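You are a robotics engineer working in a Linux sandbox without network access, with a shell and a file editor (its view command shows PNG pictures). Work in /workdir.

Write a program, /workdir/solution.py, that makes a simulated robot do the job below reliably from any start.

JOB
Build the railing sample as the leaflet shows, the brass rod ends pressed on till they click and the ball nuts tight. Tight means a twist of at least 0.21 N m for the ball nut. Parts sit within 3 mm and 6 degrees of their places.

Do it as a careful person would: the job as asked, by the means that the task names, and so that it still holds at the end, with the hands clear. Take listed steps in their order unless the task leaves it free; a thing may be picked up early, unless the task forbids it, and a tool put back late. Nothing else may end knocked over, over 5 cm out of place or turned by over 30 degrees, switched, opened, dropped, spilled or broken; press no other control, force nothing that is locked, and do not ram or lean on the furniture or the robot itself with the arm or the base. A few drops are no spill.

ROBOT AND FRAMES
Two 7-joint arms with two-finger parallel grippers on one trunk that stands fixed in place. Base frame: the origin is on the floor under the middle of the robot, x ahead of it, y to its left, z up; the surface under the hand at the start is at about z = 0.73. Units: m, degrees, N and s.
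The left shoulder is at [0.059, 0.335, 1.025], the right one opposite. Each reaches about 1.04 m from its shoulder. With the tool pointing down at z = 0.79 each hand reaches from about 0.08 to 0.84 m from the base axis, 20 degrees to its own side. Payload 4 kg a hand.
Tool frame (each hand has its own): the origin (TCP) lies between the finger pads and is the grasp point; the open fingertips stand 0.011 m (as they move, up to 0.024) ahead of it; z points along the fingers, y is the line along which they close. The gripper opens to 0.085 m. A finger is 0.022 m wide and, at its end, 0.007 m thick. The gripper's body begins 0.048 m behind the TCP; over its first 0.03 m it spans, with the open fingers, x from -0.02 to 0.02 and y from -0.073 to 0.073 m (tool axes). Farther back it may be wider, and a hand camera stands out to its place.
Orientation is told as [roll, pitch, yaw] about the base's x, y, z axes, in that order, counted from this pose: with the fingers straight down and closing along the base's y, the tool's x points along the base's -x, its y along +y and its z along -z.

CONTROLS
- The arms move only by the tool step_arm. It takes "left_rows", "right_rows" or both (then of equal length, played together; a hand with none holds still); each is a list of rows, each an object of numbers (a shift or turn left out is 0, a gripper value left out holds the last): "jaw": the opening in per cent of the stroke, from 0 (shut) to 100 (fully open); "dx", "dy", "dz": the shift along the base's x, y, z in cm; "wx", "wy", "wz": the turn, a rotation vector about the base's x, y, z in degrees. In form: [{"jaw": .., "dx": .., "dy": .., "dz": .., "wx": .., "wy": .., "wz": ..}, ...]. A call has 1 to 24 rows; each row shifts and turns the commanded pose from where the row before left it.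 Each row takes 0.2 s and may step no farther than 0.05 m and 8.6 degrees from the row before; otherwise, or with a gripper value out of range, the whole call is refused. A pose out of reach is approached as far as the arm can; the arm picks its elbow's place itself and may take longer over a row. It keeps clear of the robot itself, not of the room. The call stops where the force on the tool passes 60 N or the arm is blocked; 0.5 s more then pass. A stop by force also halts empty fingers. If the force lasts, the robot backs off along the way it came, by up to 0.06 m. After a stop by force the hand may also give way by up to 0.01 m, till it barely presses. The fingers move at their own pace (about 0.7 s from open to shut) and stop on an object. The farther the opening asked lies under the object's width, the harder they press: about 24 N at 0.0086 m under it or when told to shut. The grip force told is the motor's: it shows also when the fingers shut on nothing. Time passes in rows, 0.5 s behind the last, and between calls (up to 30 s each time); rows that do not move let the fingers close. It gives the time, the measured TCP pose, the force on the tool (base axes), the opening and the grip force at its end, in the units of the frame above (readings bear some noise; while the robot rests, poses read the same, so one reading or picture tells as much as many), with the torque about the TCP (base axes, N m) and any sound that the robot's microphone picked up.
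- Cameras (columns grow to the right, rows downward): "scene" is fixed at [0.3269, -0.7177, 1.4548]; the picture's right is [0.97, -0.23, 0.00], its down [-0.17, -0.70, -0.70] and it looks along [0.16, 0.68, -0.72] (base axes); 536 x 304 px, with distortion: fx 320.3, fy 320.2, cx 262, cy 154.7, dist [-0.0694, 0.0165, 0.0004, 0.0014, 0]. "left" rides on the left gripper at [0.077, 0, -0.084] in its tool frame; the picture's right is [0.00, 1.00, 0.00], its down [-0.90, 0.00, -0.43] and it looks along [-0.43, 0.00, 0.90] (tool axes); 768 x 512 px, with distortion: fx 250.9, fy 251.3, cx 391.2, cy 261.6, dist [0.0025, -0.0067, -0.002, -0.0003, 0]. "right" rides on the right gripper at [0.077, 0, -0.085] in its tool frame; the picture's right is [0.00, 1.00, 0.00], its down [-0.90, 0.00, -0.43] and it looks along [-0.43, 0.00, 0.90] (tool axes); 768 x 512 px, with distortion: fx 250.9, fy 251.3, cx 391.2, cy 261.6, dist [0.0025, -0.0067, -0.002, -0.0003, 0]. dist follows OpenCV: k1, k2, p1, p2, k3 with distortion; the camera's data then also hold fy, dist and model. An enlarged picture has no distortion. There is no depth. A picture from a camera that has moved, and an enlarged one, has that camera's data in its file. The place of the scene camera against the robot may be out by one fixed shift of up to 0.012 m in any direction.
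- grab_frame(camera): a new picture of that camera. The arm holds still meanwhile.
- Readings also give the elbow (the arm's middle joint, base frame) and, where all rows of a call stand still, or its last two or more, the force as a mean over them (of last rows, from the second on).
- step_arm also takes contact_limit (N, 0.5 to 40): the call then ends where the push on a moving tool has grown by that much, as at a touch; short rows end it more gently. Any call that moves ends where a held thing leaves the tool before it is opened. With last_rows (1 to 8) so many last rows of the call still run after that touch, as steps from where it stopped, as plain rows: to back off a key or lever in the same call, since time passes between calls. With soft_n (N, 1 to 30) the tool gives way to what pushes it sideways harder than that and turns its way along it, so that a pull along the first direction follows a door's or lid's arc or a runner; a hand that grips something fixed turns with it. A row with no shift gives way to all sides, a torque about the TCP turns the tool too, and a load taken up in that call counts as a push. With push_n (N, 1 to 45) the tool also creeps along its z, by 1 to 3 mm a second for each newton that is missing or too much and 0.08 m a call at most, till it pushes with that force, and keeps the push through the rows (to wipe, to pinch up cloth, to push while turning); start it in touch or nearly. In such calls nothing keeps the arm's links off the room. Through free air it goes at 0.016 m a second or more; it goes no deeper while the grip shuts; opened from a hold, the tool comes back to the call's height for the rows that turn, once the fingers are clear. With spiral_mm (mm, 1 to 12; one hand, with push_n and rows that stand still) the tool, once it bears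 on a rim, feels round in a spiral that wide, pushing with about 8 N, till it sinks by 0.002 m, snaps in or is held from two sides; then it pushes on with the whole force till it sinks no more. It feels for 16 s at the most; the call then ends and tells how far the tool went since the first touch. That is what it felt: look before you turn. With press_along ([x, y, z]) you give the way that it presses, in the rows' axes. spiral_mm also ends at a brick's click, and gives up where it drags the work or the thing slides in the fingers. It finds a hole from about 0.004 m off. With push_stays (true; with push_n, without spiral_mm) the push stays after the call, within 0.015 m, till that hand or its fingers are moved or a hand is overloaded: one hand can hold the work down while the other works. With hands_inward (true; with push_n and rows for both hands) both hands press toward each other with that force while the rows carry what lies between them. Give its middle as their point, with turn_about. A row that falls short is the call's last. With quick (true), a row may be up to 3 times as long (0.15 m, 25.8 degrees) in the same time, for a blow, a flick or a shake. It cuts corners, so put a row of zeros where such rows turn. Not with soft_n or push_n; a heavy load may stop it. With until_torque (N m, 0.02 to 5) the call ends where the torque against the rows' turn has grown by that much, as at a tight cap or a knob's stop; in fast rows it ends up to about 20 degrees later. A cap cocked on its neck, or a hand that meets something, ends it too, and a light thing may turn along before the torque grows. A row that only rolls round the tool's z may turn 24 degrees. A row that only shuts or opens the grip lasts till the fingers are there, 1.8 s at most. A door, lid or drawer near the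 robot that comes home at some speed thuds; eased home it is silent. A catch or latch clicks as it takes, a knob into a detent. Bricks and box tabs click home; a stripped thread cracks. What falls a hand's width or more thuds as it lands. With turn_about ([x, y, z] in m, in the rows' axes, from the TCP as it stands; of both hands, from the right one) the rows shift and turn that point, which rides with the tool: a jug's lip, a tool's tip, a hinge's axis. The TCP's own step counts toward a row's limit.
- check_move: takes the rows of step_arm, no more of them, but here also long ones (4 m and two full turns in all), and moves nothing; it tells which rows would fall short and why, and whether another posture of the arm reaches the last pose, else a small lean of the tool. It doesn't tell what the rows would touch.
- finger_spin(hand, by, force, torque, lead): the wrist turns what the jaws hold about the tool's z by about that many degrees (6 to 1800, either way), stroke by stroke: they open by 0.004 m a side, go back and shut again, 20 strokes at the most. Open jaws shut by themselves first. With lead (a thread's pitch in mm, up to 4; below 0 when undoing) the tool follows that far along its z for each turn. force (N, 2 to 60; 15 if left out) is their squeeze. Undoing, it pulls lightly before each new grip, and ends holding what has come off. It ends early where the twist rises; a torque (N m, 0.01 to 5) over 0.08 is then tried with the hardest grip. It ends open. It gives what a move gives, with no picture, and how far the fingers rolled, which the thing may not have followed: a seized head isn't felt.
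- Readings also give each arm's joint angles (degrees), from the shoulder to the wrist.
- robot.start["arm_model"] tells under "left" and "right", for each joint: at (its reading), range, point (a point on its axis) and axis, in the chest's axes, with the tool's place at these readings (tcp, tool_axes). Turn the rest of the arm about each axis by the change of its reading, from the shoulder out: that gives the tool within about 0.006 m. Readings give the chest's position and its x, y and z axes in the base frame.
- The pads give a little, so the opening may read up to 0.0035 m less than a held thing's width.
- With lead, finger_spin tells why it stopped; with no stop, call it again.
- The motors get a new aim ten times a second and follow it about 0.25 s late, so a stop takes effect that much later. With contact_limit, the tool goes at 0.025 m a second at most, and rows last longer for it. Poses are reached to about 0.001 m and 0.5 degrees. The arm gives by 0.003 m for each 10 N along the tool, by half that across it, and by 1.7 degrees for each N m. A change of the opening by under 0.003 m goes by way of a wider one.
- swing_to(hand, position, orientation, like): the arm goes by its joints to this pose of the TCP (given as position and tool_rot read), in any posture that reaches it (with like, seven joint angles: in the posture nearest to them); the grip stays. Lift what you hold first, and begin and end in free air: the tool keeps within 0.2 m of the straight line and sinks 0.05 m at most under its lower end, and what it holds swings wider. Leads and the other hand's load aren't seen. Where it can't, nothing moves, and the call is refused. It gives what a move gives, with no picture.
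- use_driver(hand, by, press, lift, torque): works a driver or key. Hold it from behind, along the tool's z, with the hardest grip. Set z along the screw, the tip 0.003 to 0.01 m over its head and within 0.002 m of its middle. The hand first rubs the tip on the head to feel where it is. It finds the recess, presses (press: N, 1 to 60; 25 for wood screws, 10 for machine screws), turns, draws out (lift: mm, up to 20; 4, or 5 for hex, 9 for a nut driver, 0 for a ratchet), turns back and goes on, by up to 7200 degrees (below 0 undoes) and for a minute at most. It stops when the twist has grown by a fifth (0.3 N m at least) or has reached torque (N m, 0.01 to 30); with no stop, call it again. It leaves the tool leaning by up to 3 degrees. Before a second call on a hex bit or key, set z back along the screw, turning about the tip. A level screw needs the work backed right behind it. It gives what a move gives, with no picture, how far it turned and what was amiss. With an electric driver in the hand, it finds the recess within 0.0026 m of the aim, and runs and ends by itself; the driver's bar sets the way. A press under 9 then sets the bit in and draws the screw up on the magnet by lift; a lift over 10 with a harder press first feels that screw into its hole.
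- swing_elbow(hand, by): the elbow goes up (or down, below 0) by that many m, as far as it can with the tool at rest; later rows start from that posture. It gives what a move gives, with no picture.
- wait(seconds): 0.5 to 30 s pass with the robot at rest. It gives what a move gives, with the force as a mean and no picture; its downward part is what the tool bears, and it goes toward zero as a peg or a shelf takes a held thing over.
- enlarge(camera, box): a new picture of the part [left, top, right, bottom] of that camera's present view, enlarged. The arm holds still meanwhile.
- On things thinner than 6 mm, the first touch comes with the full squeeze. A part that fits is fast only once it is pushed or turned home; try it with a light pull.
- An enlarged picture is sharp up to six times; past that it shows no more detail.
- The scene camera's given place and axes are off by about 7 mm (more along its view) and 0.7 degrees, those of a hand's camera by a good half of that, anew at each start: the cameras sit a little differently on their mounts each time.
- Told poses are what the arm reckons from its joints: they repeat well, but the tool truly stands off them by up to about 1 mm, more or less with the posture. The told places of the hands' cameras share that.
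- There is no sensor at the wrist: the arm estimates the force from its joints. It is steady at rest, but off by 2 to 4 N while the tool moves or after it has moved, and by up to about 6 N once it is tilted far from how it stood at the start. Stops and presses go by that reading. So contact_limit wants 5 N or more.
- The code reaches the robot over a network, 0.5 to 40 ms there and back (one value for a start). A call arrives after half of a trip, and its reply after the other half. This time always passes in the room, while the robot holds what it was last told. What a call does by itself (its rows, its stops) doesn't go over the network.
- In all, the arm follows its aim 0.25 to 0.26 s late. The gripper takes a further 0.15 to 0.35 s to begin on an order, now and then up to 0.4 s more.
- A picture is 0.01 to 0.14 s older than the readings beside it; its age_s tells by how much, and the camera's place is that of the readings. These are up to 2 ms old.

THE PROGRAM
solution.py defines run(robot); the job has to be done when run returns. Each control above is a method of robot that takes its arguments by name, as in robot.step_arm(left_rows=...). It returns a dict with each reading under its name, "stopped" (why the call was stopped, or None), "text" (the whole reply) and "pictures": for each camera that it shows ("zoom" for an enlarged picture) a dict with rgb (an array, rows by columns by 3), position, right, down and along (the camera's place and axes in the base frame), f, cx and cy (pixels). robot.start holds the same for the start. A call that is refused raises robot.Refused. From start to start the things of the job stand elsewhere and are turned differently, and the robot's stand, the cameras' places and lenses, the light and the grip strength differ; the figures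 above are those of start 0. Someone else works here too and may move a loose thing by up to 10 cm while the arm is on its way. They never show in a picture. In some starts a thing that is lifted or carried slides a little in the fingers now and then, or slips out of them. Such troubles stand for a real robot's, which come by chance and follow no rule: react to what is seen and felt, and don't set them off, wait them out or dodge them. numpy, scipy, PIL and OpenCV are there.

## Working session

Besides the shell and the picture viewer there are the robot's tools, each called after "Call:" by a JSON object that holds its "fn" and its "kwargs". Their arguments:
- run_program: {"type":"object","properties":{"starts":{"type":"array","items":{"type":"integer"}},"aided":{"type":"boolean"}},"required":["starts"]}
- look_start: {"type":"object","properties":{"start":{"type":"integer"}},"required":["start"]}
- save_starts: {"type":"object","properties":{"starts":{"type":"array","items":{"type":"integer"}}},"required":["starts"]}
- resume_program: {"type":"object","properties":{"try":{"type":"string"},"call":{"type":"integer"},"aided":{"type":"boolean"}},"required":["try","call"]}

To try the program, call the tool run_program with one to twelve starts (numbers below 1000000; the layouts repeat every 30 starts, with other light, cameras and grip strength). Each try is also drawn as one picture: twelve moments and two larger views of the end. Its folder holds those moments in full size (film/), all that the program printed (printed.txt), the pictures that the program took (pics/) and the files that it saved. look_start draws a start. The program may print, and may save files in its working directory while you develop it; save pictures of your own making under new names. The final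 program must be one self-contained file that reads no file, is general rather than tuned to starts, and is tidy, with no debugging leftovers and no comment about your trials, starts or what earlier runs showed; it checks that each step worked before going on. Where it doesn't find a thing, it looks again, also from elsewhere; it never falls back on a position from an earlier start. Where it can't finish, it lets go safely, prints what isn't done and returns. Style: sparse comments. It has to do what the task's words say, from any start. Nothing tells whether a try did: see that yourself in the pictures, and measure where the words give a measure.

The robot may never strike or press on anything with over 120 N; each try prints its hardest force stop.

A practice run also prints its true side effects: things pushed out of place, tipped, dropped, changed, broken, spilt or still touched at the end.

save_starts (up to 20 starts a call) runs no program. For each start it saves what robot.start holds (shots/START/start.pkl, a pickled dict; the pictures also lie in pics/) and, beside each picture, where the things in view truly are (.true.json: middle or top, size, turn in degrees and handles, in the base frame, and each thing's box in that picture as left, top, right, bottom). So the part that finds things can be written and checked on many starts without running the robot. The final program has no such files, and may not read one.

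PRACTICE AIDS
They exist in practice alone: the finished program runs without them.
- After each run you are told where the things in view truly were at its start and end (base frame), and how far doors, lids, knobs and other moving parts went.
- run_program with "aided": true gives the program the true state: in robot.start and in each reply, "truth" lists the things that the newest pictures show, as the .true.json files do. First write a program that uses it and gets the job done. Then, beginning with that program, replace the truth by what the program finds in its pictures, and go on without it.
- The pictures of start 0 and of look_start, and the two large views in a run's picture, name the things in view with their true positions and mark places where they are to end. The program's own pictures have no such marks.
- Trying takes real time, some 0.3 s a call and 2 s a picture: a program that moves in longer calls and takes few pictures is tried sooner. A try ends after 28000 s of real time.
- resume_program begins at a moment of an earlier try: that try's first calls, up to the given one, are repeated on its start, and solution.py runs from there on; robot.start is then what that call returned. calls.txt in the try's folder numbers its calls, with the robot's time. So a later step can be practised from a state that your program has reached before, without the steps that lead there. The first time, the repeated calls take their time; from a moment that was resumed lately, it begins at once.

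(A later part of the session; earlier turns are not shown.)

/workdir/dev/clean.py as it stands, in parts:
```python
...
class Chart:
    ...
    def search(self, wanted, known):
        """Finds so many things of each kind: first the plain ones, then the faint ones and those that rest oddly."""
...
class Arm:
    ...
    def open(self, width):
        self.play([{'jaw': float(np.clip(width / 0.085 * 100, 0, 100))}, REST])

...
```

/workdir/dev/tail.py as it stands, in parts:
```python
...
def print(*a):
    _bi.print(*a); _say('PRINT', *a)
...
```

Call:
{"fn": "run_program", "kwargs": {"starts": [60,63,68,69,66,62], "aided": true}}

```text
start 60: the program ran to its end; ended at 3318 s after 1549 calls; force stops 0; side effects: none; picture: runs/027_start60/film.png
truly, at the start (base frame, m): square post middle [0.348, -0.026, 0.843], turned 15.0 degrees; square cover middle [0.532, 0.13, 0.749], turned -117.0 degrees; brass neck middle [0.284, -0.382, 0.749], turned -96.0 degrees; stepped washer middle [0.383, -0.19, 0.754], turned -90.0 degrees; square post middle [0.533, 0.025, 0.843], turned 174.0 degrees; square cover middle [0.553, 0.383, 0.749], turned 132.0 degrees; brass neck middle [0.225, -0.073, 0.749], turned -99.0 degrees; stepped washer middle [0.383, -0.26, 0.754], turned -90.0 degrees; handrail middle [0.288, 0.01, 0.752], turned -90.0 degrees; cross rod middle [0.307, 0.297, 0.759], turned 0.0 degrees; cross rod middle [0.367, 0.297, 0.759], turned 0.0 degrees; cross rod middle [0.427, 0.297, 0.759], turned 0.0 degrees; ball nut middle [0.585, -0.138, 0.763], turned 171.0 degrees; ball nut middle [0.462, -0.31, 0.763], turned -136.0 degrees; brass rod end middle [0.288, -0.224, 0.752], turned 14.0 degrees; brass rod end middle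 [0.608, -0.3, 0.752], turned -60.0 degrees
truly, at the end (base frame, m): square post middle [0.428, 0.09, 0.855], turned 90.0 degrees; square cover middle [0.428, 0.09, 0.761], turned -90.0 degrees; brass neck middle [0.284, -0.382, 0.749], turned -96.0 degrees; stepped washer middle [0.383, -0.19, 0.754], turned -90.0 degrees; square post middle [0.428, -0.07, 0.855], turned 90.0 degrees; square cover middle [0.428, -0.071, 0.761], turned 0.0 degrees; brass neck middle [0.225, -0.073, 0.749], turned -98.0 degrees; stepped washer middle [0.383, -0.26, 0.754], turned -90.0 degrees; handrail middle [0.288, 0.01, 0.752], turned -90.0 degrees; cross rod middle [0.428, 0.008, 0.874], turned -180.0 degrees; cross rod middle [0.429, 0.007, 0.808], turned 0.0 degrees; cross rod middle [0.429, 0.008, 0.841], turned 0.0 degrees; ball nut middle [0.585, -0.138, 0.763], turned 171.0 degrees; ball nut middle [0.462, -0.31, 0.763], turned -136.0 degrees; brass rod end middle [0.474, -0.231, 0.752], turned -22.0 degrees; brass rod end middle [0.533, -0.35, 0.752], turned 177.0 degrees
cover 1: the cover slipped out
rod 3: the rod slipped out
rod 3: the rod slipped out
rod 3: the rod is not where it seemed to be
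rod 3: the fingers missed the rod
rod 3: the left arm was held up on its way
rod 3: the rod is not where it seemed to be
end 1: the end cannot be gripped as it lies
end 1: the end slipped out
end 1: the end cannot be gripped as it lies
end 1: the end cannot be gripped as it lies
end 1: the end cannot be gripped as it lies
end 1: the end cannot be gripped as it lies
end 1: the end cannot be gripped as it lies
end 1: the end cannot be gripped as it lies
end 1: the end cannot be gripped as it lies
end 1: the end cannot be gripped as it lies
end 1: the end cannot be gripped as it lies
end 1: the end cannot be gripped as it lies
end 1 could not be fitted
not done: end 1, end 2, end 3, neck 1, neck 2, rail 1, washer 1, washer 2, nut 1, nut 2

start 63: the program ran to its end; ended at 1605 s after 776 calls; force stops 0; side effects: none; picture: runs/027_start63/film.png
truly, at the start (base frame, m): square post middle [0.501, -0.524, 0.747], turned 180.0 degrees; square cover middle [0.573, 0.174, 0.749], turned -38.0 degrees; brass neck middle [0.624, -0.181, 0.749], turned -106.0 degrees; stepped washer middle [0.433, -0.14, 0.754], turned -90.0 degrees; square post middle [0.343, -0.239, 0.843], turned -150.0 degrees; square cover middle [0.617, 0.328, 0.749], turned 178.0 degrees; brass neck middle [0.581, -0.284, 0.749], turned 87.0 degrees; stepped washer middle [0.433, -0.21, 0.754], turned -90.0 degrees; handrail middle [0.295, 0.245, 0.752], turned 93.0 degrees; cross rod middle [0.357, 0.348, 0.759], turned 0.0 degrees; cross rod middle [0.417, 0.348, 0.759], turned 0.0 degrees; cross rod middle [0.477, 0.348, 0.759], turned 0.0 degrees; ball nut middle [0.573, -0.066, 0.763], turned 102.0 degrees; ball nut middle [0.352, -0.36, 0.763], turned 12.0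 degrees; brass rod end middle [0.545, -0.22, 0.752], turned -173.0 degrees; brass rod end middle [0.431, -0.356, 0.752], turned -174.0 degrees
truly, at the end (base frame, m): square post middle [0.478, -0.02, 0.855], turned -91.0 degrees; square cover middle [0.478, -0.02, 0.761], turned 90.0 degrees; stepped washer middle [0.478, -0.02, 0.942], turned -110.0 degrees; square post middle [0.478, 0.14, 0.855], turned -90.0 degrees; square cover middle [0.478, 0.14, 0.761], turned -1.0 degrees; brass neck middle [0.478, -0.02, 0.911], turned 36.0 degrees; stepped washer middle [0.479, 0.139, 0.942], turned -126.0 degrees; handrail middle [0.478, 0.06, 0.928], turned 90.0 degrees; cross rod middle [0.478, 0.058, 0.808], turned 0.0 degrees; cross rod middle [0.478, 0.057, 0.841], turned 0.0 degrees; cross rod middle [0.478, 0.057, 0.874], turned -1.0 degrees; ball nut middle [0.478, 0.14, 0.968], turned -96.0 degrees; ball nut middle [0.478, -0.02, 0.968], turned 128.0 degrees; brass rod end middle [0.477, -0.047, 0.874], turned -1.0 degrees; brass rod end middle [0.478, -0.046, 0.808], turned 0.0 degrees; brass rod end middle [0.477, -0.047, 0.841], turned 0.0 degrees
cover 1: the cover slipped out
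end 1: the fingers missed the end
end 3: the end is not where it seemed to be
end 3: the end slipped out
neck 1: the neck slipped out
washer 1: the washer slipped out
the sample is built

start 68: the program ran to its end; ended at 2112 s after 1000 calls; force stops 0; side effects: none; picture: runs/027_start68/film.png
truly, at the start (base frame, m): square post middle [0.231, -0.201, 0.843], turned 60.0 degrees; square cover middle [0.525, 0.376, 0.749], turned -149.0 degrees; brass neck middle [0.537, 0.118, 0.749], turned 28.0 degrees; stepped washer middle [0.383, -0.14, 0.754], turned -90.0 degrees; square post middle [0.552, -0.055, 0.843], turned -137.0 degrees; square cover middle [0.515, 0.46, 0.749], turned 68.0 degrees; brass neck middle [0.279, -0.123, 0.749], turned 175.0 degrees; stepped washer middle [0.383, -0.21, 0.754], turned -90.0 degrees; handrail middle [0.288, 0.06, 0.752], turned -90.0 degrees; cross rod middle [0.307, 0.348, 0.759], turned 0.0 degrees; cross rod middle [0.367, 0.348, 0.759], turned 0.0 degrees; cross rod middle [0.427, 0.348, 0.759], turned 0.0 degrees; ball nut middle [0.515, -0.317, 0.763], turned -16.0 degrees; ball nut middle [0.225, -0.279, 0.763], turned 75.0 degrees; brass rod end middle [0.355, 0.118, 0.752], turned 79.0 degrees; brass rod end middle [0.238, -0.138, 0.752], turned 68.0 degrees
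truly, at the end (base frame, m): square post middle [0.428, 0.14, 0.855], turned 90.0 degrees; square cover middle [0.429, -0.02, 0.761], turned -90.0 degrees; brass neck middle [0.428, -0.02, 0.911], turned 35.0 degrees; stepped washer middle [0.427, 0.14, 0.942], turned -143.0 degrees; square post middle [0.428, -0.02, 0.855], turned -90.0 degrees; square cover middle [0.428, 0.14, 0.761], turned 90.0 degrees; brass neck middle [0.428, 0.139, 0.911], turned -146.0 degrees; stepped washer middle [0.384, -0.21, 0.754], turned -93.0 degrees; handrail middle [0.427, 0.06, 0.928], turned -90.0 degrees; cross rod middle [0.428, 0.058, 0.874], turned 0.0 degrees; cross rod middle [0.427, 0.057, 0.808], turned 0.0 degrees; cross rod middle [0.428, 0.057, 0.841], turned 0.0 degrees; ball nut middle [0.515, -0.317, 0.763], turned -16.0 degrees; ball nut middle [0.225, -0.279, 0.763], turned 75.0 degrees; brass rod end middle [0.427, -0.047, 0.841], turned 0.0 degrees; brass rod end middle [0.427, -0.047, 0.808], turned -180.0 degrees
rod 1: the rod slipped out
end 1: the end does not lie as it seemed to
end 3: the end is not where it seemed to be
neck 1: the neck slipped out
rail 1: the rail slipped out
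washer 1: the washer slipped out
washer 1: the washer is not where it seemed to be
washer 1: the washer is not where it seemed to be
washer 1: the washer is not where it seemed to be
washer 1: the washer is not where it seemed to be
washer 2: the washer does not lie as it seemed to
washer 2: the fingers missed the washer
washer 2: the washer is not where it seemed to be
washer 2: the washer does not lie as it seemed to
washer 2: the washer is not where it seemed to be
washer 2: the washer does not lie as it seemed to
washer 2: the fingers missed the washer
washer 2: the washer is not where it seemed to be
washer 2: the washer is not where it seemed to be
washer 2: the washer is not where it seemed to be
washer 2: the washer does not lie as it seemed to
washer 2: the washer is not where it seemed to be
washer 2 could not be fitted
not done: washer 2, nut 1, nut 2

start 69: the program ran to its end; ended at 1911 s after 892 calls; force stops 0; side effects: none; picture: runs/027_start69/film.png
truly, at the start (base frame, m): square post middle [0.432, -0.47, 0.843], turned 179.0 degrees; square cover middle [0.725, 0.224, 0.746], turned -68.0 degrees; brass neck middle [0.683, -0.409, 0.749], turned -52.0 degrees; stepped washer middle [0.483, -0.29, 0.754], turned -90.0 degrees; square post middle [0.642, -0.205, 0.843], turned -69.0 degrees; square cover middle [0.661, -0.083, 0.749], turned 82.0 degrees; brass neck middle [0.454, -0.236, 0.749], turned 35.0 degrees; stepped washer middle [0.483, -0.36, 0.754], turned -90.0 degrees; handrail middle [0.388, -0.09, 0.752], turned -90.0 degrees; cross rod middle [0.407, 0.198, 0.759], turned 0.0 degrees; cross rod middle [0.467, 0.198, 0.759], turned 0.0 degrees; cross rod middle [0.527, 0.198, 0.759], turned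 0.0 degrees; ball nut middle [0.375, -0.452, 0.763], turned -94.0 degrees; ball nut middle [0.555, -0.395, 0.763], turned 13.0 degrees; brass rod end middle [0.439, -0.079, 0.752], turned 74.0 degrees; brass rod end middle [0.334, -0.395, 0.752], turned 58.0 degrees
truly, at the end (base frame, m): square post middle [0.528, -0.011, 0.855], turned -90.0 degrees; square cover middle [0.527, -0.171, 0.761], turned 0.0 degrees; brass neck middle [0.527, -0.17, 0.911], turned -81.0 degrees; stepped washer middle [0.528, -0.011, 0.942], turned -98.0 degrees; square post middle [0.528, -0.17, 0.855], turned -91.0 degrees; square cover middle [0.528, -0.011, 0.761], turned 0.0 degrees; brass neck middle [0.528, -0.01, 0.911], turned 54.0 degrees; stepped washer middle [0.528, -0.17, 0.942], turned -110.0 degrees; handrail middle [0.527, -0.09, 0.928], turned -90.0 degrees; cross rod middle [0.528, -0.093, 0.808], turned 0.0 degrees; cross rod middle [0.528, -0.093, 0.841], turned 0.0 degrees; cross rod middle [0.528, -0.093, 0.874], turned 180.0 degrees; ball nut middle [0.528, -0.17, 0.968], turned -128.0 degrees; ball nut middle [0.528, -0.011, 0.968], turned 89.0 degrees; brass rod end middle [0.528, -0.197, 0.841], turned 0.0 degrees; brass rod end middle [0.528, -0.197, 0.808], turned 180.0 degrees
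cover 2: the cover is not where it seemed to be
cover 2: the cover is not where it seemed to be
rod 2: the rod slipped out
rod 3: the rod slipped out
end 2: the end slipped out
nut 2: the nut slipped out
the sample is built

start 66: the program ran to its end; ended at 2158 s after 1004 calls; force stops 0; side effects: none; picture: runs/027_start66/film.png
truly, at the start (base frame, m): square post middle [0.47, -0.229, 0.843], turned -54.0 degrees; square cover middle [0.698, 0.166, 0.749], turned 177.0 degrees; brass neck middle [0.656, -0.216, 0.749], turned 164.0 degrees; stepped washer middle [0.533, -0.14, 0.754], turned -90.0 degrees; square post middle [0.698, -0.076, 0.843], turned 164.0 degrees; square cover middle [0.669, 0.318, 0.749], turned -42.0 degrees; brass neck middle [0.701, -0.33, 0.749], turned 12.0 degrees; stepped washer middle [0.533, -0.21, 0.754], turned -90.0 degrees; handrail middle [0.468, 0.004, 0.752], turned 90.0 degrees; cross rod middle [0.457, 0.348, 0.759], turned 0.0 degrees; cross rod middle [0.517, 0.348, 0.759], turned 0.0 degrees; cross rod middle [0.577, 0.348, 0.759], turned 0.0 degrees; ball nut middle [0.66, 0.026, 0.763], turned -5.0 degrees; ball nut middle [0.752, -0.266, 0.763], turned 22.0 degrees; brass rod end middle [0.376, -0.308, 0.752], turned 91.0 degrees; brass rod end middle [0.37, -0.108, 0.752], turned -161.0 degrees
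truly, at the end (base frame, m): square post middle [0.578, 0.14, 0.855], turned 90.0 degrees; square cover middle [0.578, 0.14, 0.761], turned 180.0 degrees; brass neck middle [0.577, -0.02, 0.911], turned -178.0 degrees; stepped washer middle [0.578, 0.139, 0.942], turned 8.0 degrees; square post middle [0.577, -0.02, 0.855], turned -90.0 degrees; square cover middle [0.577, -0.02, 0.761], turned 90.0 degrees; brass neck middle [0.578, 0.14, 0.911], turned 20.0 degrees; stepped washer middle [0.577, -0.02, 0.942], turned -114.0 degrees; handrail middle [0.578, 0.06, 0.928], turned 90.0 degrees; cross rod middle [0.577, 0.058, 0.808], turned -1.0 degrees; cross rod middle [0.577, 0.058, 0.841], turned 0.0 degrees; cross rod middle [0.577, 0.058, 0.874], turned 0.0 degrees; ball nut middle [0.578, 0.14, 0.968], turned 75.0 degrees; ball nut middle [0.577, -0.02, 0.968], turned -160.0 degrees; brass rod end middle [0.576, -0.046, 0.841], turned 180.0 degrees; brass rod end middle [0.576, -0.046, 0.874], turned 180.0 degrees
cover 2: the cover slipped out
cover 2: the cover would not go home
neck 2: the neck slipped out
rail 1: the rail slipped out
rail 1: the rail slipped out
nut 2: the nut slipped out
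not done: nut 1 tight

start 62: the program ran to its end; ended at 1610 s after 757 calls; force stops 0; side effects: none; picture: runs/027_start62/film.png
truly, at the start (base frame, m): square post middle [0.732, -0.093, 0.843], turned 46.0 degrees; square cover middle [0.711, 0.401, 0.749], turned -139.0 degrees; brass neck middle [0.693, 0.043, 0.749], turned 100.0 degrees; stepped washer middle [0.533, -0.19, 0.754], turned -90.0 degrees; square post middle [0.66, -0.257, 0.843], turned -117.0 degrees; square cover middle [0.698, 0.178, 0.749], turned -102.0 degrees; brass neck middle [0.392, -0.383, 0.749], turned 126.0 degrees; stepped washer middle [0.533, -0.26, 0.754], turned -90.0 degrees; handrail middle [0.438, 0.01, 0.752], turned -90.0 degrees; cross rod middle [0.457, 0.298, 0.759], turned 0.0 degrees; cross rod middle [0.517, 0.298, 0.759], turned 0.0 degrees; cross rod middle [0.577, 0.298, 0.759], turned 0.0 degrees; ball nut middle [0.722, -0.378, 0.763], turned -103.0 degrees; ball nut middle [0.524, -0.369, 0.763], turned -158.0 degrees; brass rod end middle [0.699, -0.042, 0.752], turned 50.0 degrees; brass rod end middle [0.59, -0.291, 0.752], turned -164.0 degrees
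truly, at the end (base frame, m): square post middle [0.58, 0.09, 0.855], turned 89.0 degrees; square cover middle [0.576, -0.07, 0.761], turned -91.0 degrees; brass neck middle [0.581, 0.09, 0.911], turned 108.0 degrees; stepped washer middle [0.578, -0.07, 0.942], turned -102.0 degrees; square post middle [0.577, -0.07, 0.855], turned -92.0 degrees; square cover middle [0.58, 0.09, 0.761], turned 179.0 degrees; brass neck middle [0.578, -0.069, 0.911], turned 95.0 degrees; stepped washer middle [0.581, 0.089, 0.942], turned -54.0 degrees; handrail middle [0.579, 0.011, 0.928], turned -91.0 degrees; cross rod middle [0.578, 0.008, 0.808], turned -2.0 degrees; cross rod middle [0.579, 0.007, 0.841], turned -2.0 degrees; cross rod middle [0.579, 0.007, 0.874], turned -2.0 degrees; ball nut middle [0.578, -0.07, 0.968], turned -79.0 degrees; ball nut middle [0.581, 0.09, 0.968], turned -88.0 degrees; brass rod end middle [0.576, -0.097, 0.875], turned 178.0 degrees; brass rod end middle [0.576, -0.097, 0.809], turned 179.0 degrees
post 2: the post slipped out
cover 1: the cover does not lie as it seemed to
cover 1: the cover slipped out
cover 2: the cover is not where it seemed to be
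end 1: the end slipped out
nut 1: the nut slipped out
the sample is built
```

```bash
cd /workdir; grep -v '  gauge\|squeeze' runs/027_start60/log.txt | cut -c1-150 | sed -n '/INSTALL rod 2/,$p' | grep -v '  plan.*None' | head -120
```

```text
   537 c259 p66 INSTALL rod 2 cpu 101
   537 c259 p66   plan left rod  [308.4 298.8 759. ] (5, 110, 2, 26, True)
   540 c261 p67   weigh rod [66] 0.57 moved [-1.5  0.3 -0. ] err [-0.1  2.2 -0. ] tilt 90/90
   540 c261 p67   plan left rod  [306.9 299.2 759. ] (5, 110, 2, 26, True)
   549 c265 p68   weigh rod [66, 67] 0.62 moved [ 0.6 -1.5  0. ] err [ 0.5  0.7 -0. ] tilt 90/90
   554 c269 p68   advance True gap 0.3 off [0.2 0.  0.3] F [-4.8  0.2 -2.1] 
   556 c270 p68   shut left 10.0 20.9
   560 c272 p68 FAULT ('rod', 2) late
   562 c273 p68   reply ['heard: thud']
   562 c273 p68 PRINT rod 3: the rod slipped out
   577 c282 p71   shown rod 69 0.03 #26 at -43 err [ -0.9 121.3  35.3] tilt 92/90
   577 c282 p71   shown rod 70 0.07 #38 at -37 err [  0.1 -56.7 120. ] tilt 92/86
   577 c282 p71   perched None
   577 c282 p71   traced False True
   589 c288 p74   hunt rod [('rod', np.float64(0.37), 'err [ 1.   0.5 -0.7] tilt 86/86')]
   625 c295 p77   study rod [74, 75, 76] 0.45 True err [2.9 1.2 0.8] tilt 90/86
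   625 c295 p77   plan left rod  [430.9 246.2 758.8] (0, 110, 1, 26, True)
   634 c297 p78   weigh rod [77] 0.43 moved [ 5.4 -1.  -0. ] err [8.3 0.3 0.8] tilt 90/86
   638 c299 p79   weigh rod [77, 78] 0.43 moved [-0.4 -0.3 -0. ] err [2.6 0.9 0.8] tilt 90/86
   642 c301 p80   weigh rod [77, 78, 79] 0.46 moved [-0.1  0.2  0. ] err [2.8 1.4 0.9] tilt 90/86
   642 c301 p80   study rod [77, 78, 79] 0.46 True err [2.8 1.4 0.8] tilt 90/86
   642 c301 p80   plan left rod  [430.8 246.4 758.9] (0, 110, 1, 26, True)
   654 c304 p81   weigh rod [77, 78, 79, 80] 0.42 moved [-2.2 -0.2  0. ] err [0.6 1.1 0.9] tilt 90/86
   659 c308 p81   advance True gap 0.0 off [-0.5  0.8  0. ] F [-4.   0.5 -0.7] 
   660 c309 p81   shut left 9.6 21.0
   664 c312 p82   regrip rod 81 shift [ 7.6  0.2 19.1] turn [-0.  9. -0.] sup 0.02>0.32 err [ 0.2 -1.2  8.9] tilt 99/104
   671 c318 p82   advance False gap 169.4 off [  0.6 169.4  -0.2] F [-4.1  2.6 -3.1] stop
   672 c319 p82 PRINT rod 3: the rod slipped out
   674 c320 p82   reply ['heard: thud']
   688 c328 p85   shown rod 83 0.04 #31 at -43 err [ -0.1 -83.6 117.3] tilt 90/86
   688 c328 p85   shown rod 84 0.06 #7 at -43 err [-1.1 30.4 34.2] tilt 90/90
   688 c328 p85   perched None
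   688 c328 p85   traced False True
   750 c351 p96   hunt rod [('rod', 0.51, 'err [-212.9 -277.9  -49.2] tilt 90/90')]
   750 c351 p96   plan right rod aside 91 [ 216.1 -269.9  758.8] (13, 110, 2, 26, True)
   765 c353 p97   weigh rod [96] 0.23 moved [-2.6 -7.7 -0. ] err [-215.5 -285.5  -49.2] tilt 90/90
   769 c355 p98   weigh rod [96, 97] 0.22 moved [-2.2 -5.9 -0. ] err [-215.1 -283.7  -49.2] tilt 90/90
   774 c357 p99   weigh rod [96, 97, 98] 0.24 moved [-2.3 -7.5  0. ] err [-215.2 -285.3  -49.2] tilt 90/90
   774 c357 p99   study rod [96, 97, 98] 0.34 False err [-221.8 -273.8  -66.5] tilt 90/90
   774 c357 p99 PRINT rod 3: the rod is not where it seemed to be
   784 c359 p99   traced False True
   797 c365 p102   hunt rod [('rod', np.float64(0.33), 'err [-221.7 -180.1  -63.3] tilt 88/90')]
   823 c371 p105   study rod [102, 103, 104] 0.27 True err [-225.7 -194.3  -49. ] tilt 90/90
   823 c371 p105   plan left rod  [ 203.3 -186.3  759. ] (24, 110, 1, 26, True)
   842 c376 p107   weigh rod [106] 0.26 moved [-2.8  5.9 -0. ] err [-228.5 -188.4  -49. ] tilt 90/90
   846 c378 p108   weigh rod [106, 107] 0.18 moved [-1.6 -5.  -0. ] err [-227.3 -199.2  -49. ] tilt 90/90
   850 c380 p109   weigh rod [106, 107, 108] 0.23 moved [-3.3 -5.  -0.2] err [-229.  -199.3  -49.2] tilt 90/90
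   850 c380 p109   study rod [106, 107, 108] 0.34 True err [-222.6 -188.9  -59. ] tilt 91/90
   850 c380 p109   plan left rod  [ 206.4 -180.9  749. ] (16, 110, 1, 26, True)
   868 c384 p110   weigh rod [106, 107, 108, 109] 0.33 moved [-0.   2.4  0. ] err [-222.6 -186.4  -59. ] tilt 91/90
   872 c387 p110   advance True gap 0.7 off [ 0.5 -0.2  0.7] F [-2.4  1.9 -0.5] 
   874 c388 p110   shut left 0.0 17.2
   874 c388 p110 PRINT rod 3: the fingers missed the rod
   877 c391 p110   traced False False
   897 c399 p113   study rod [110, 111, 112] 0.30 False err [-221.7 -179.5  -66.1] tilt 90/90
   897 c399 p113   plan left rod aside 91 [ 207.3 -171.5  741.9] (20, 110, 1, 26, True)
   924 c406 p116   study rod [113, 114, 115] 0.34 True err [-222.9 -185.6  -59.1] tilt 91/90
   924 c406 p116   plan left rod aside 91 [ 206.1 -177.6  748.9] (24, 110, 1, 26, True)
   939 c409 p116 PRINT rod 3: the left arm was held up on its way
   942 c411 p116   traced False False
   942 c411 p116   plan left rod  [ 206.1 -177.6  748.9] (24, 110, 1, 26, True)
   949 c415 p118   weigh rod [117] 0.24 moved [-1.3  0.1 -0. ] err [-224.1 -185.5  -59.1] tilt 89/90
   953 c417 p119   weigh rod [117, 118] 0.25 moved [-3.6  6.   0. ] err [-226.5 -179.6  -59.1] tilt 89/90
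   957 c419 p120   weigh rod [117, 118, 119] 0.22 moved [-6.  -2.2 -0.1] err [-228.9 -187.8  -59.1] tilt 91/90
   957 c419 p120   study rod [117, 118, 119] 0.31 False err [-221.2 -182.1  -65.5] tilt 90/90
   982 c426 p123   study rod [120, 121, 122] 0.32 False err [-221.  -179.8  -65.7] tilt 90/90
   982 c426 p123   plan right rod aside 91 [ 208.  -171.8  742.3] (34, 90, 1, 22, False)
  1009 c432 p126   study rod [123, 124, 125] 0.22 True err [-221.  -176.8  -71.1] tilt 91/90
  1009 c432 p126 PRINT rod 3: the rod is not where it seemed to be
  1019 c434 p126   traced False True
  1068 c458 p137   hunt rod [('rod', np.float64(0.4), 'err [ -0.4   6.5 -10.1] tilt 93/86')]
  1109 c464 p140   study rod [137, 138, 139] 0.39 True err [1.4 0.  0.8] tilt 90/86
  1109 c464 p140   plan left rod  [429.4 242.  758.8] (0, 110, 1, 26, True)
  1127 c469 p142   weigh rod [141] 0.36 moved [ 1.1 -0.2  0. ] err [ 2.6 -0.1  0.8] tilt 90/86
  1131 c471 p143   weigh rod [141, 142] 0.38 moved [ 0.4  1.2 -0. ] err [1.8 1.3 0.8] tilt 90/86
  1135 c473 p144   weigh rod [141, 142, 143] 0.38 moved [ 0.1  0.7 -0. ] err [1.6 0.7 0.8] tilt 90/86
  1135 c473 p144   study rod [141, 142, 143] 0.38 True err [1.6 0.6 0.8] tilt 90/86
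  1135 c473 p144   plan left rod  [429.6 242.7 758.8] (0, 110, 1, 26, True)
  1148 c476 p145   weigh rod [141, 142, 143, 144] 0.35 moved [-0.7  0.8 -0.1] err [0.9 1.5 0.7] tilt 90/86
  1153 c480 p145   advance True gap -0.6 off [ 0.3  0.5 -0.6] F [-3.3  0.1  0. ] 
  1155 c481 p145   shut left 10.0 20.5
  1158 c484 p146   regrip rod 145 shift [ 7.6 -0.  19.4] turn [0.  9.2 0. ] sup 0.05>0.43 err [-0.1  0.6  1.9] tilt 99/100
  1173 c490 p146   advance True gap 0.1 off [0.8 0.1 0.2] F [-3.2  1.1 -2.8] 
  1176 c493 p146   shut left 0.0 15.0
  1182 c495 p146   push_rod from 28 to -1.6
  1194 c501 p148   shown rod 147 0.57 #0 at -43 err [0.1 0.6 1.2] tilt 90/90
  1194 c501 p148 INSTALL end 0 cpu 353
  1194 c501 p148   plan right end  [ 287.8 -223.2  752.6] (0, 30, 6, 36, True)
  1194 c501 p148   plan right end  [ 355.  -103.1  752.6] (0, 30, 2, 36, True)
  1194 c501 p148   plan right end  [ 607.9 -299.3  752.6] (0, 30, 10, 36, True)
  1207 c506 p150   weigh end [149] 0.85 moved [-0.7  0.8 -0. ] err [-0.9  1.6  0.6] tilt 0/0
  1211 c508 p151   weigh end [149, 150] 0.64 moved [ 0.4  0.2 -0.1] err [0.2 1.  0.5] tilt 0/0
  1215 c510 p152   weigh end [149, 150, 151] 0.57 moved [ 0.1  0.1 -0.1] err [-0.1  0.9  0.5] tilt 0/0
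  1215 c510 p152   study end [149, 150, 151] 0.86 False err [-0.8  0.7 -1.4] tilt 0/0
  1233 c516 p155   study end [152, 153, 154] 0.80 False err [-0.8  0.9 -1. ] tilt 0/0
  1233 c516 p155   plan right end  [ 355.  -103.1  752.6] (0, 30, 2, 36, True)
  1233 c516 p155   plan right end  [ 607.9 -299.3  752.6] (0, 30, 10, 36, True)
  1244 c518 p156   weigh end [155] 0.71 moved [-1.1  0.9 -0. ] err [-1.2  1.5  0.6] tilt 0/0
  1247 c520 p157   weigh end [155, 156] 0.66 moved [-0.9  0.7 -0.2] err [-1.   1.4  0.4] tilt 0/0
  1251 c522 p158   weigh end [155, 156, 157] 0.61 moved [-0.7  0.7 -0.3] err [-0.8  1.4  0.3] tilt 0/0
  1251 c522 p158   study end [155, 156, 157] 0.78 False err [-0.9  1.  -1.1] tilt 1/0
  1268 c528 p161   study end [158, 159, 160] 0.81 False err [-0.8  0.7 -1.4] tilt 2/0
  1268 c528 p161   plan right end  [ 355.  -103.1  752.6] (0, 30, 2, 36, True)
  1277 c530 p162   weigh end [161] 0.73 moved [-1.3 -0.6 -0. ] err [ 65.6 120.2   0.6] tilt 0/0
  1283 c532 p163   weigh end [161, 162] 0.59 moved [-1.1 -0.5 -0.1] err [ 65.9 120.4   0.5] tilt 0/0
  1287 c534 p164   weigh end [161, 162, 163] 0.67 moved [-0.7  0.  -0.3] err [ 66.3 120.9   0.3] tilt 0/0
  1287 c534 p164   study end [161, 162, 163] 0.81 False err [ 66.2 120.6  -0.8] tilt 1/0
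  1305 c540 p167   study end [164, 165, 166] 0.80 False err [-0.6  0.9 -1.3] tilt 5/0
  1305 c540 p167   plan right end aside 0 [ 287.4 -223.1  750.7] (4, 30, 5, 36, True)
  1323 c546 p170   study end [167, 168, 169] 0.76 False err [-0.7  1.  -0.8] tilt 0/0
  1323 c546 p170   plan right end aside 0 [ 287.3 -223.   751.2] (4, 30, 5, 36, True)
  1334 c549 p171   weigh end [167, 168, 169, 170] 0.73 moved [-0.4 -0.5  0.4] err [-1.1  0.5 -0.5] tilt 2/0
  1340 c553 p171   advance True gap -0.2 off [ 0.2  0.7 -0.2] F [ 0.4 -0.1  0.8] 
  1341 c554 p171   shut right 20.0 20.3
  1350 c558 p172   regrip end 171 shift [-0.2 -1.3  0.1] turn [ 0.  -0.1 -0. ] sup 0.39>0.91 err [-1.4  0.5 -1. ] tilt 0/2
  1355 c563 p172   advance True gap -1.0 off [ 0.2  0.1 -1. ] F [-1.2  0.6  1. ] stop
  1358 c565 p172   plan right end  [ 473.  -229.3  752.6] (0, 30, 7, 36, True)
  1360 c567 p173   weigh end [172] 0.81 moved [ 1.1  1.  -0. ] err [-0.9  1.6  0.6] tilt 0/0
  1364 c569 p174   weigh end [172, 173] 0.68 moved [ 1.2  0.9 -0.1] err [-0.9  1.6  0.5] tilt 0/0
  1368 c571 p175   weigh end [172, 173, 174] 0.62 moved [ 1.7  0.5 -0.1] err [-0.3  1.2  0.5] tilt 0/0
```

```bash
cd /workdir; grep -h '  tune\|found' runs/027*/log.txt | cut -c1-130;  grep -v '  gauge\|squeeze' runs/027_start68/log.txt | cut -c1-150 | sed -n '/INSTALL washer 0/,$p' | grep -v '  plan' | head -70
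```

```text
    31 c20 p9   tune left [ 0.9 -0.1 -3.1] [427.9  10.7 754.3] True
    64 c40 p18   tune right [ 0.9 -3.4 -0.8] [427.4  11.2 754.2] True
    64 c40 p18   found neck0.82 neck0.76 rail0.70 cover0.68 cover0.68 end0.68 end0.63 end0.61 nut0.59 rod0.59 rod0.59 rod0.59 post
    29 c20 p9   tune left [3.9 2.2 3.9] [577.7  10.3 754. ] True
    70 c42 p18   tune right [-4.2 -1.8 -1.8] [577.3  11.  754.7] True
    70 c42 p18   found end0.81 rail0.80 neck0.78 neck0.78 end0.71 cover0.68 cover0.63 end0.62 nut0.61 rod0.60 rod0.60 rod0.60 wash
    30 c20 p9   tune left [ 5.1  1.5 -4.1] [477.6  60.9 754.1] True
    63 c40 p18   tune right [-4.3 -3.7  0.4] [475.8  60.6 754.3] True
    63 c40 p18   found end0.77 neck0.75 neck0.74 end0.71 end0.68 cover0.66 post0.63 cover0.63 rail0.61 nut0.61 rod0.59 rod0.59 rod
    31 c20 p9   tune left [ 3.3 -0.8 -4.1] [576.7  60.5 754.4] True
    63 c40 p18   tune right [-3.6 -2.  -4.2] [575.4  61.  754. ] True
    63 c40 p18   found rail0.89 neck0.83 neck0.82 end0.76 end0.73 end0.69 cover0.65 cover0.65 post0.63 nut0.61 rod0.61 rod0.61 rod
    29 c20 p9   tune left [-0.1 -0.  -1.4] [427.5  60.1 754.1] True
    61 c40 p18   tune right [-2.4  1.  -0.8] [426.8  59.5 754.8] True
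    61 c40 p18   found neck0.78 rail0.76 neck0.75 end0.72 end0.69 end0.67 post0.65 cover0.60 washer0.57 washer0.57 rod0.56 rod0.56
    29 c20 p9   tune left [ 1.3 -1.7  4.9] [527.2 -89.4 753.6] True
    70 c42 p18   tune right [0.4 3.1 5.5] [527.3 -90.4 754.3] True
    70 c42 p18   found neck0.84 rail0.81 neck0.75 post0.65 cover0.64 rod0.61 rod0.61 rod0.61 end0.61 end0.60 washer0.59 washer0.56
  1073 c551 p131 INSTALL washer 0 cpu 185
  1078 c553 p132   weigh washer [131] 0.74 moved [ 1.4  0.6 -0. ] err [0.5 0.  0.4] tilt 0/0
  1081 c556 p133   weigh washer [131, 132] 0.76 moved [-0.  -0.1 -0. ] err [ 0.5 -0.1  0.4] tilt 0/0
  1084 c558 p133   advance True gap 0.0 off [-0.2 -0.   0. ] F [-0.5 -0.2  1. ] 
  1086 c559 p133   shut left 35.7 24.7
  1100 c561 p133   reply ['heard: thud', 'stopped in row 13 (left hand): the held thing left the tool; the commanded pose is now the measured one']
  1100 c561 p133 PRINT washer 1: the washer slipped out
  1103 c563 p133   traced False True
  1148 c588 p144   hunt washer [('washer', np.float64(0.57), 'err [-0.5  0.2  0.4] tilt 0/0'), ('washer', np.float64(0.35), 'err [ 80.9 142.9  18.1] t
  1183 c595 p147   study washer [144, 145, 146] 0.18 True err [ 75.  161.3  18. ] tilt 90/0
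  1183 c595 p147 PRINT washer 1: the washer is not where it seemed to be
  1194 c597 p147   traced False True
  1206 c604 p150   hunt washer [('washer', np.float64(0.57), 'err [-0.5  0.2  0.4] tilt 0/0'), ('washer', np.float64(0.32), 'err [81.  98.8  2.7] tilt
  1217 c608 p152   study washer [150, 151] 0.22 True err [ 75.6 113.4  18. ] tilt 90/0
  1217 c608 p152 PRINT washer 1: the washer is not where it seemed to be
  1225 c610 p152   traced False True
  1263 c634 p163   hunt washer [('washer', np.float64(0.57), 'err [-0.5  0.2  0.4] tilt 0/0'), ('washer', np.float64(0.46), 'err [32.9 68.4 18.1] tilt
  1282 c640 p166   study washer [163, 164, 165] 0.29 False err [43.2 76.2 14. ] tilt 77/0
  1282 c640 p166 PRINT washer 1: the washer is not where it seemed to be
  1293 c642 p166   traced False True
  1326 c665 p177   hunt washer [('washer', np.float64(0.57), 'err [-0.5  0.2  0.4] tilt 0/0'), ('washer', np.float64(0.44), 'err [ 3.2 72.2 17.6] tilt
  1349 c671 p180   study washer [177, 178, 179] 0.30 False err [ 11.8 108.1  23.1] tilt 70/0
  1349 c671 p180 PRINT washer 1: the washer is not where it seemed to be
  1359 c673 p180   traced False True
  1399 c697 p191   hunt washer [('washer', np.float64(0.57), 'err [-0.5  0.2  0.4] tilt 0/0'), ('washer', np.float64(0.31), 'err [ 165.  -313.2   -4.9
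  1420 c701 p193   weigh washer [192] 0.69 moved [ 1.2 -1.5  0. ] err [ 0.7 -1.3  0.5] tilt 0/0
  1424 c704 p194   weigh washer [192, 193] 0.73 moved [ 0.2 -0.1  0.1] err [ 0.9 -1.4  0.5] tilt 0/0
  1427 c706 p194   advance True gap -0.4 off [ 0.4 -0.1 -0.4] F [ 0.5 -0.8  1.2] 
  1429 c707 p194   shut right 35.7 25.2
  1443 c711 p195   regrip washer 194 shift [-0.1 -0.1 -0.1] turn [ 0. -0.  0.] sup 0.24>0.26 err [ 0.1 -0.2  0.5] tilt 0/0
  1448 c715 p195   advance True gap 0.4 off [-0.3  0.7  0.4] F [1.9 0.7 5.3] 
  1452 c719 p196   shown washer 195 0.65 #0 at -20 err [-0.  -2.3  1.4] tilt 0/0
  1452 c719 p196 INSTALL washer 1 cpu 314
  1465 c725 p199   study washer [196, 197, 198] 0.29 False err [ 176.1 -325.    -5.7] tilt 59/0
  1483 c732 p202   study washer [199, 200, 201] 0.29 False err [ 176.6 -322.2   -8.3] tilt 77/0
  1501 c738 p205   study washer [202, 203, 204] 0.30 False err [ 176.7 -322.1   -8.8] tilt 76/0
  1511 c741 p206   weigh washer [202, 203, 204, 205] 0.28 moved [ 0.2  0.2 -0.2] err [ 176.9 -321.8   -9. ] tilt 76/0
  1511 c741 p206 PRINT washer 2: the washer does not lie as it seemed to
  1514 c743 p206   traced False False
  1524 c749 p209   study washer [206, 207, 208] 0.31 False err [ 175.2 -327.4   -5.2] tilt 65/0
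  1539 c755 p212   study washer [209, 210, 211] 0.32 False err [ 175.5 -326.3   -4. ] tilt 66/0
  1554 c759 p213   weigh washer [209, 210, 211, 212] 0.31 moved [0.5 1.5 1. ] err [ 176.  -324.7   -3. ] tilt 66/0
  1559 c763 p213   advance True gap -0.2 off [-0.7 -0.1 -0.2] F [1.5 1.5 1.8] 
  1564 c764 p213   shut right 1.2 2.7
  1564 c764 p213 PRINT washer 2: the fingers missed the washer
  1568 c767 p213   traced False False
  1579 c773 p216   study washer [213, 214, 215] 0.21 True err [ 162.6 -315.8   -6. ] tilt 90/0
  1579 c773 p216 PRINT washer 2: the washer is not where it seemed to be
  1588 c775 p216   traced False True
  1598 c781 p219   hunt washer [('washer', np.float64(0.3), 'err [ 184.  -251.5   -4.5] tilt 100/0')]
  1610 c787 p222   study washer [219, 220, 221] 0.31 False err [ 183.3 -250.6  -12.2] tilt 105/0
  1628 c793 p225   study washer [222, 223, 224] 0.35 False err [ 183.1 -250.7  -12. ] tilt 104/0
  1640 c796 p226   weigh washer [222, 223, 224, 225] 0.32 moved [ 0.2 -0.8  0.2] err [ 183.3 -251.6  -11.7] tilt 105/0
  1640 c796 p226 PRINT washer 2: the washer does not lie as it seemed to
  1643 c798 p226   traced False False
  1653 c804 p229   study washer [226, 227, 228] 0.29 False err [ 185.  -259.5   -6.5] tilt 97/0
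  1672 c810 p232   study washer [229, 230, 231] 0.24 False err [ 184.1 -259.3   -9. ] tilt 99/0
  1672 c810 p232 PRINT washer 2: the washer is not where it seemed to be
  1681 c812 p232   traced False True
  1693 c819 p235   hunt washer [('washer', np.float64(0.31), 'err [  72.7 -232.7   -8.5] tilt 106/0')]
  1711 c826 p238   study washer [235, 236, 237] 0.32 False err [  61.8 -235.9   -8.8] tilt 73/0
  1726 c832 p241   study washer [238, 239, 240] 0.31 False err [  60.4 -235.9  -10. ] tilt 71/0
  1736 c835 p242   weigh washer [238, 239, 240, 241] 0.26 moved [-0.1  0.5 -1.3] err [  60.3 -235.4  -11.3] tilt 71/0
  1736 c835 p242 PRINT washer 2: the washer does not lie as it seemed to
  1740 c837 p242   traced False False
  1750 c843 p245   study washer [242, 243, 244] 0.27 False err [  56.3 -235.6  -10.2] tilt 66/0
  1765 c849 p248   study washer [245, 246, 247] 0.26 False err [  56.  -235.2  -11.2] tilt 66/0
  1774 c852 p249   weigh washer [245, 246, 247, 248] 0.22 moved [ 0.9 -0.  -0.6] err [  57.  -235.2  -11.8] tilt 66/0
  1779 c856 p249   advance True gap -0.4 off [ 0.1 -0.3 -0.4] F [ 0.1 -0.2  2.5] 
  1781 c857 p249   shut right 0.0 20.4
```

```bash
cd /workdir; python - <<'E'
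import glob,re,collections,numpy as np
S=collections.defaultdict(list)
for f in sorted(glob.glob('/workdir/runs/02[3-7]*/log.txt')):
    for l in open(f):
        m=re.search(r'study (\w+) \[.*?\] ([\d.]+) (\w+) err \[(.*?)\]',l)
        if m:
            e=np.linalg.norm([float(x) for x in m[4].split()]); S[m[1],'real' if e<5 else 'near' if e<20 else 'far'].append(float(m[2]))
for k in sorted(S): print(k,len(S[k]),np.sort(S[k])[:7] if k[1]=='real' else np.sort(S[k])[::-1][:12],np.median(S[k]))
E
for s in 63 69 66 62; do echo == $s; grep -v '  gauge\|squeeze\|  plan\|advance\|shut' runs/027_start$s/log.txt | cut -c1-135 | grep -B3 -A1 'PRINT' | grep -v 'INSTALL\|traced\|^--\|shown'; done | head -120
```

```text
('cover', 'far') 18 [0.42 0.37 0.34 0.33 0.32 0.31 0.3  0.29 0.26 0.25 0.24 0.22] 0.255
('cover', 'real') 30 [0.47 0.52 0.52 0.58 0.62 0.65 0.67] 0.745
('end', 'far') 34 [0.95 0.94 0.9  0.89 0.88 0.87 0.86 0.85 0.85 0.85 0.85 0.84] 0.83
('end', 'real') 80 [0.71 0.72 0.73 0.75 0.75 0.76 0.76] 0.84
('neck', 'far') 3 [0.03 0.01 0.  ] 0.01
('neck', 'real') 2 [0.87 0.97] 0.9199999999999999
('nut', 'far') 8 [0.18 0.17 0.16 0.16 0.15 0.14 0.13 0.09] 0.155
('nut', 'real') 8 [0.49 0.63 0.64 0.66 0.68 0.71 0.71] 0.67
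('post', 'far') 16 [0.65 0.55 0.5  0.43 0.36 0.36 0.33 0.33 0.23 0.23 0.22 0.21] 0.28
('post', 'real') 22 [0.44 0.49 0.55 0.56 0.57 0.57 0.6 ] 0.655
('rail', 'far') 1 [0.13] 0.13
('rail', 'real') 2 [0.82 0.91] 0.865
('rod', 'far') 25 [0.47 0.47 0.46 0.46 0.46 0.44 0.44 0.43 0.43 0.43 0.43 0.42] 0.41
('rod', 'near') 1 [0.61] 0.61
('rod', 'real') 31 [0.38 0.39 0.4  0.41 0.42 0.45 0.46] 0.56
('washer', 'far') 26 [0.37 0.35 0.33 0.32 0.32 0.31 0.31 0.31 0.3  0.3  0.3  0.29] 0.29
('washer', 'real') 6 [0.66 0.8  0.81 0.92 0.93 0.93] 0.865
== 63
   277 c131 p40   weigh cover [39] 0.72 moved [0.  0.4 0.1] err [-0.1  1.2  0. ] tilt 0/0
   280 c134 p41   weigh cover [39, 40] 0.75 moved [-0.2 -0.   0.1] err [-0.3  1.1  0.1] tilt 0/0
   306 c142 p41 FAULT ('cover', 0) late
   308 c143 p41 PRINT cover 1: the cover slipped out
   688 c336 p81   weigh end [78, 79, 80] 0.77 moved [ 1.  -0.9 -0.1] err [-1.7  0.7  0.4] tilt 0/0
   688 c336 p81   study end [78, 79, 80] 0.77 True err [-1.7  0.7  0.4] tilt 0/0
   699 c339 p82   weigh end [78, 79, 80, 81] 0.83 moved [-0.   0.1 -0. ] err [-1.8  0.9  0.4] tilt 0/0
   704 c342 p82 PRINT end 1: the fingers missed the end
   880 c428 p100   study end [97, 98, 99] 0.00 True err [44.8 47.  -0.1] tilt 90/0
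   880 c428 p100 PRINT end 3: the end is not where it seemed to be
   934 c449 p108   weigh end [104, 105, 106, 107] 0.78 moved [ 0.1  0.2 -0.1] err [-1.7  0.3  0.4] tilt 0/0
   947 c455 p108 FAULT ('end', 2) late
   949 c456 p108   reply ['heard: thud']
   949 c456 p108 PRINT end 3: the end slipped out
  1050 c507 p122   weigh neck [121] 0.84 moved [ 0.3 -1.4 -0. ] err [-1.8 -0.   0.1] tilt 0/0
  1053 c510 p123   weigh neck [121, 122] 0.86 moved [ 0.   0.1 -0. ] err [-1.8  0.   0. ] tilt 0/0
  1066 c515 p123 FAULT ('neck', 0) late
  1068 c516 p123 PRINT neck 1: the neck slipped out
  1155 c570 p136   weigh washer [135] 0.65 moved [ 0.9 -1.5  0. ] err [-0.9 -0.5  0.4] tilt 0/0
  1159 c573 p137   weigh washer [135, 136] 0.70 moved [-0.  -0.1 -0. ] err [-1.  -0.5  0.4] tilt 0/0
  1183 c581 p137 FAULT ('washer', 0) late
  1184 c582 p137 PRINT washer 1: the washer slipped out
  1579 c758 p152   twist 0.35
  1597 c772 p152   twist -0.02
  1605 c776 p153 PRINT the sample is built
  1605 c776 p153 END cpu 228
== 69
   264 c123 p37   study cover [34, 35, 36] 0.20 False err [  95.2 -610.2    5.2] tilt 101/0
   264 c123 p37 PRINT cover 2: the cover is not where it seemed to be
   318 c149 p48   hunt cover [('cover', 0.39, 'err [  13.2 -603.2  -26. ] tilt 176/0')]
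   358 c156 p51   study cover [48, 49, 50] 0.18 True err [  18.1 -605.1  -24. ] tilt 180/0
   358 c156 p51 PRINT cover 2: the cover is not where it seemed to be
   650 c279 p84   weigh rod [82, 83] 0.60 moved [ 0.4 -0.1 -0.1] err [-0.5  0.4 -0.1] tilt 90/90
   660 c287 p85   regrip rod 84 shift [-0.2  0.1 -0.2] turn [-0.  -0.  -0.1] sup 0.51>0.54 err [-0.7  0.8 -0.5] tilt 90/90
   664 c290 p85 FAULT ('rod', 1) 0.09
   672 c293 p85 PRINT rod 2: the rod slipped out
   778 c342 p93   weigh rod [92] 0.47 moved [0.4 0.3 0. ] err [ 0.8  1.3 -0. ] tilt 90/90
   788 c346 p94   weigh rod [92, 93] 0.47 moved [ 0.6 -0.6  0. ] err [1.4 0.7 0. ] tilt 90/90
   795 c352 p94 FAULT ('rod', 2) carry
   799 c354 p94 PRINT rod 3: the rod slipped out
  1080 c482 p126   study end [123, 124, 125] 0.79 True err [-0.6 -0.4  0.5] tilt 0/0
  1097 c486 p127   weigh end [123, 124, 125, 126] 0.82 moved [-0.1 -0.1 -0.1] err [-0.7 -0.5  0.4] tilt 0/0
  1105 c492 p127 FAULT ('end', 1) carry
  1112 c494 p127 PRINT end 2: the end slipped out
  1740 c811 p185   weigh nut [184] 0.57 moved [ 0.3 -0.8 -0. ] err [-0.8 -1.1  0. ] tilt 0/0
  1743 c814 p186   weigh nut [184, 185] 0.61 moved [-0.4  0.1 -0. ] err [-1.2 -1.1  0. ] tilt 0/0
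  1759 c820 p186 FAULT ('nut', 1) late
  1760 c821 p186 PRINT nut 2: the nut slipped out
  1886 c874 p189   twist 0.53
  1904 c888 p189   twist 0.11
  1911 c892 p190 PRINT the sample is built
  1911 c892 p190 END cpu 354
== 66
   268 c124 p33   weigh cover [32] 0.87 moved [0.3 0.2 0. ] err [-0.6  0.5  0.1] tilt 0/0
   272 c127 p34   weigh cover [32, 33] 0.92 moved [0.1 0.2 0.2] err [-0.5  0.6  0.3] tilt 0/0
   304 c138 p34 FAULT ('cover', 1) late
   306 c139 p34 PRINT cover 2: the cover slipped out
   499 c229 p55   reply ['the left tool went since the first touch: [-0.0019, -0.0027, -0.0061]']
   504 c233 p56   regrip cover 55 shift [3.9 0.1 3.3] turn [-0.   8.6  0. ] sup 0.37>0.72 err [  3.5  -0.1 -17.1] tilt 7/34
   532 c241 p56   reply ['the left tool went since the first touch: [0.0014, -0.0001, -0.0001]']
   536 c243 p56 PRINT cover 2: the cover would not go home
   546 c247 p57   regrip cover 56 shift [-0.3  0.  -0.2] turn [ 0.  -0.1 -0. ] sup 0.49>0.59 err [  6.5  -0.3 -15.8] tilt 0/36
  1026 c510 p102   weigh neck [101] 1.10 moved [ 0.5 -1.4 -0. ] err [-1.8  0.1  0. ] tilt 0/0
  1029 c513 p103   weigh neck [101, 102] 1.12 moved [ 0.2 -0.1  0. ] err [-1.6  0.   0. ] tilt 0/0
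  1039 c518 p103   reply ['stopped in row 8 (right hand): the held thing left the tool; the commanded pose is now the measured one']
  1039 c518 p103 PRINT neck 2: the neck slipped out
  1148 c561 p115   UNWIND left
  1152 c563 p116   weigh rail [114, 115] 0.86 moved [ 0.1  0.4 -0. ] err [-1.   0.5 -0.1] tilt 0/0
  1161 c569 p116   reply ['stopped in row 3 (left hand): the held thing left the tool; the commanded pose is now the measured one']
  1161 c569 p116 PRINT rail 1: the rail slipped out
  1195 c586 p123   study rail [120, 121, 122] 0.91 True err [-1.   0.1  0.1] tilt 0/0
  1204 c589 p124   weigh rail [120, 121, 122, 123] 0.89 moved [0.  0.  0.2] err [-1.   0.1  0.3] tilt 0/0
  1217 c595 p124 FAULT ('rail', 0) late
  1219 c596 p124 PRINT rail 1: the rail slipped out
  1830 c862 p147   weigh nut [146] 0.48 moved [-0.4 -0.9  0. ] err [-1.6  0.6  0.2] tilt 0/0
  1834 c865 p148   weigh nut [146, 147] 0.54 moved [ 0.  -0.1  0. ] err [-1.5  0.5  0.2] tilt 0/0
  1848 c872 p148   reply ['stopped in row 12 (right hand): the held thing left the tool; the commanded pose is now the measured one']
  1848 c872 p148 PRINT nut 2: the nut slipped out
  2131 c986 p165   twist 0.35
  2149 c1000 p165   twist 0.03
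  2158 c1004 p166 PRINT not done: nut 1 tight
  2158 c1004 p166 END cpu 262
== 62
   136 c65 p24   weigh post [23] 0.63 moved [ 0.6 -0.   0. ] err [ 0.3  1.2 -0. ] tilt 0/0
   141 c68 p25   weigh post [23, 24] 0.73 moved [-0.3  0.2  0. ] err [-0.1  1.4  0. ] tilt 0/0
   153 c75 p25 FAULT ('post', 1) late
   155 c76 p25 PRINT post 2: the post slipped out
   169 c88 p30   weigh cover [29] 0.76 moved [0.2 1.1 0. ] err [-0.2  1.4 -0. ] tilt 0/0
   182 c92 p31   weigh cover [29, 30] 0.41 moved [-0. -0.  0.] err [-14.2 -56.6   0. ] tilt 0/0
   182 c92 p31 PRINT cover 1: the cover does not lie as it seemed to
   208 c103 p34   weigh cover [32, 33] 0.77 moved [-0.   0.   0.2] err [-0.2  0.4  0.2] tilt 0/0
   216 c109 p34 FAULT ('cover', 0) carry
   222 c111 p34   reply ['heard: thud']
   222 c111 p34 PRINT cover 1: the cover slipped out
   334 c159 p47   study cover [44, 45, 46] 0.03 True err [  34.2 -120.4   19. ] tilt 90/0
   334 c159 p47 PRINT cover 2: the cover is not where it seemed to be
   640 c298 p74   weigh end [73] 1.03 moved [-0.2  0.9 -0. ] err [-0.9  1.6  0.6] tilt 0/0
   651 c302 p75   weigh end [73, 74] 1.05 moved [ 0.5 -0.3 -0.5] err [-0.4  1.3  0.1] tilt 0/0
   659 c308 p75 FAULT ('end', 0) carry
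   669 c311 p75 PRINT end 1: the end slipped out
  1166 c564 p128   weigh nut [127] 0.63 moved [-0.1  0.2 -0. ] err [-0.2  0.8  0. ] tilt 0/0
  1170 c567 p129   weigh nut [127, 128] 0.64 moved [ 0.4  0.2 -0.1] err [ 0.1  1.  -0. ] tilt 0/0
  1182 c574 p129 FAULT ('nut', 0) late
  1184 c575 p129 PRINT nut 1: the nut slipped out
  1584 c739 p143   twist 0.55
  1603 c753 p143   twist 0.03
  1610 c757 p144 PRINT the sample is built
  1610 c757 p144 END cpu 212
```

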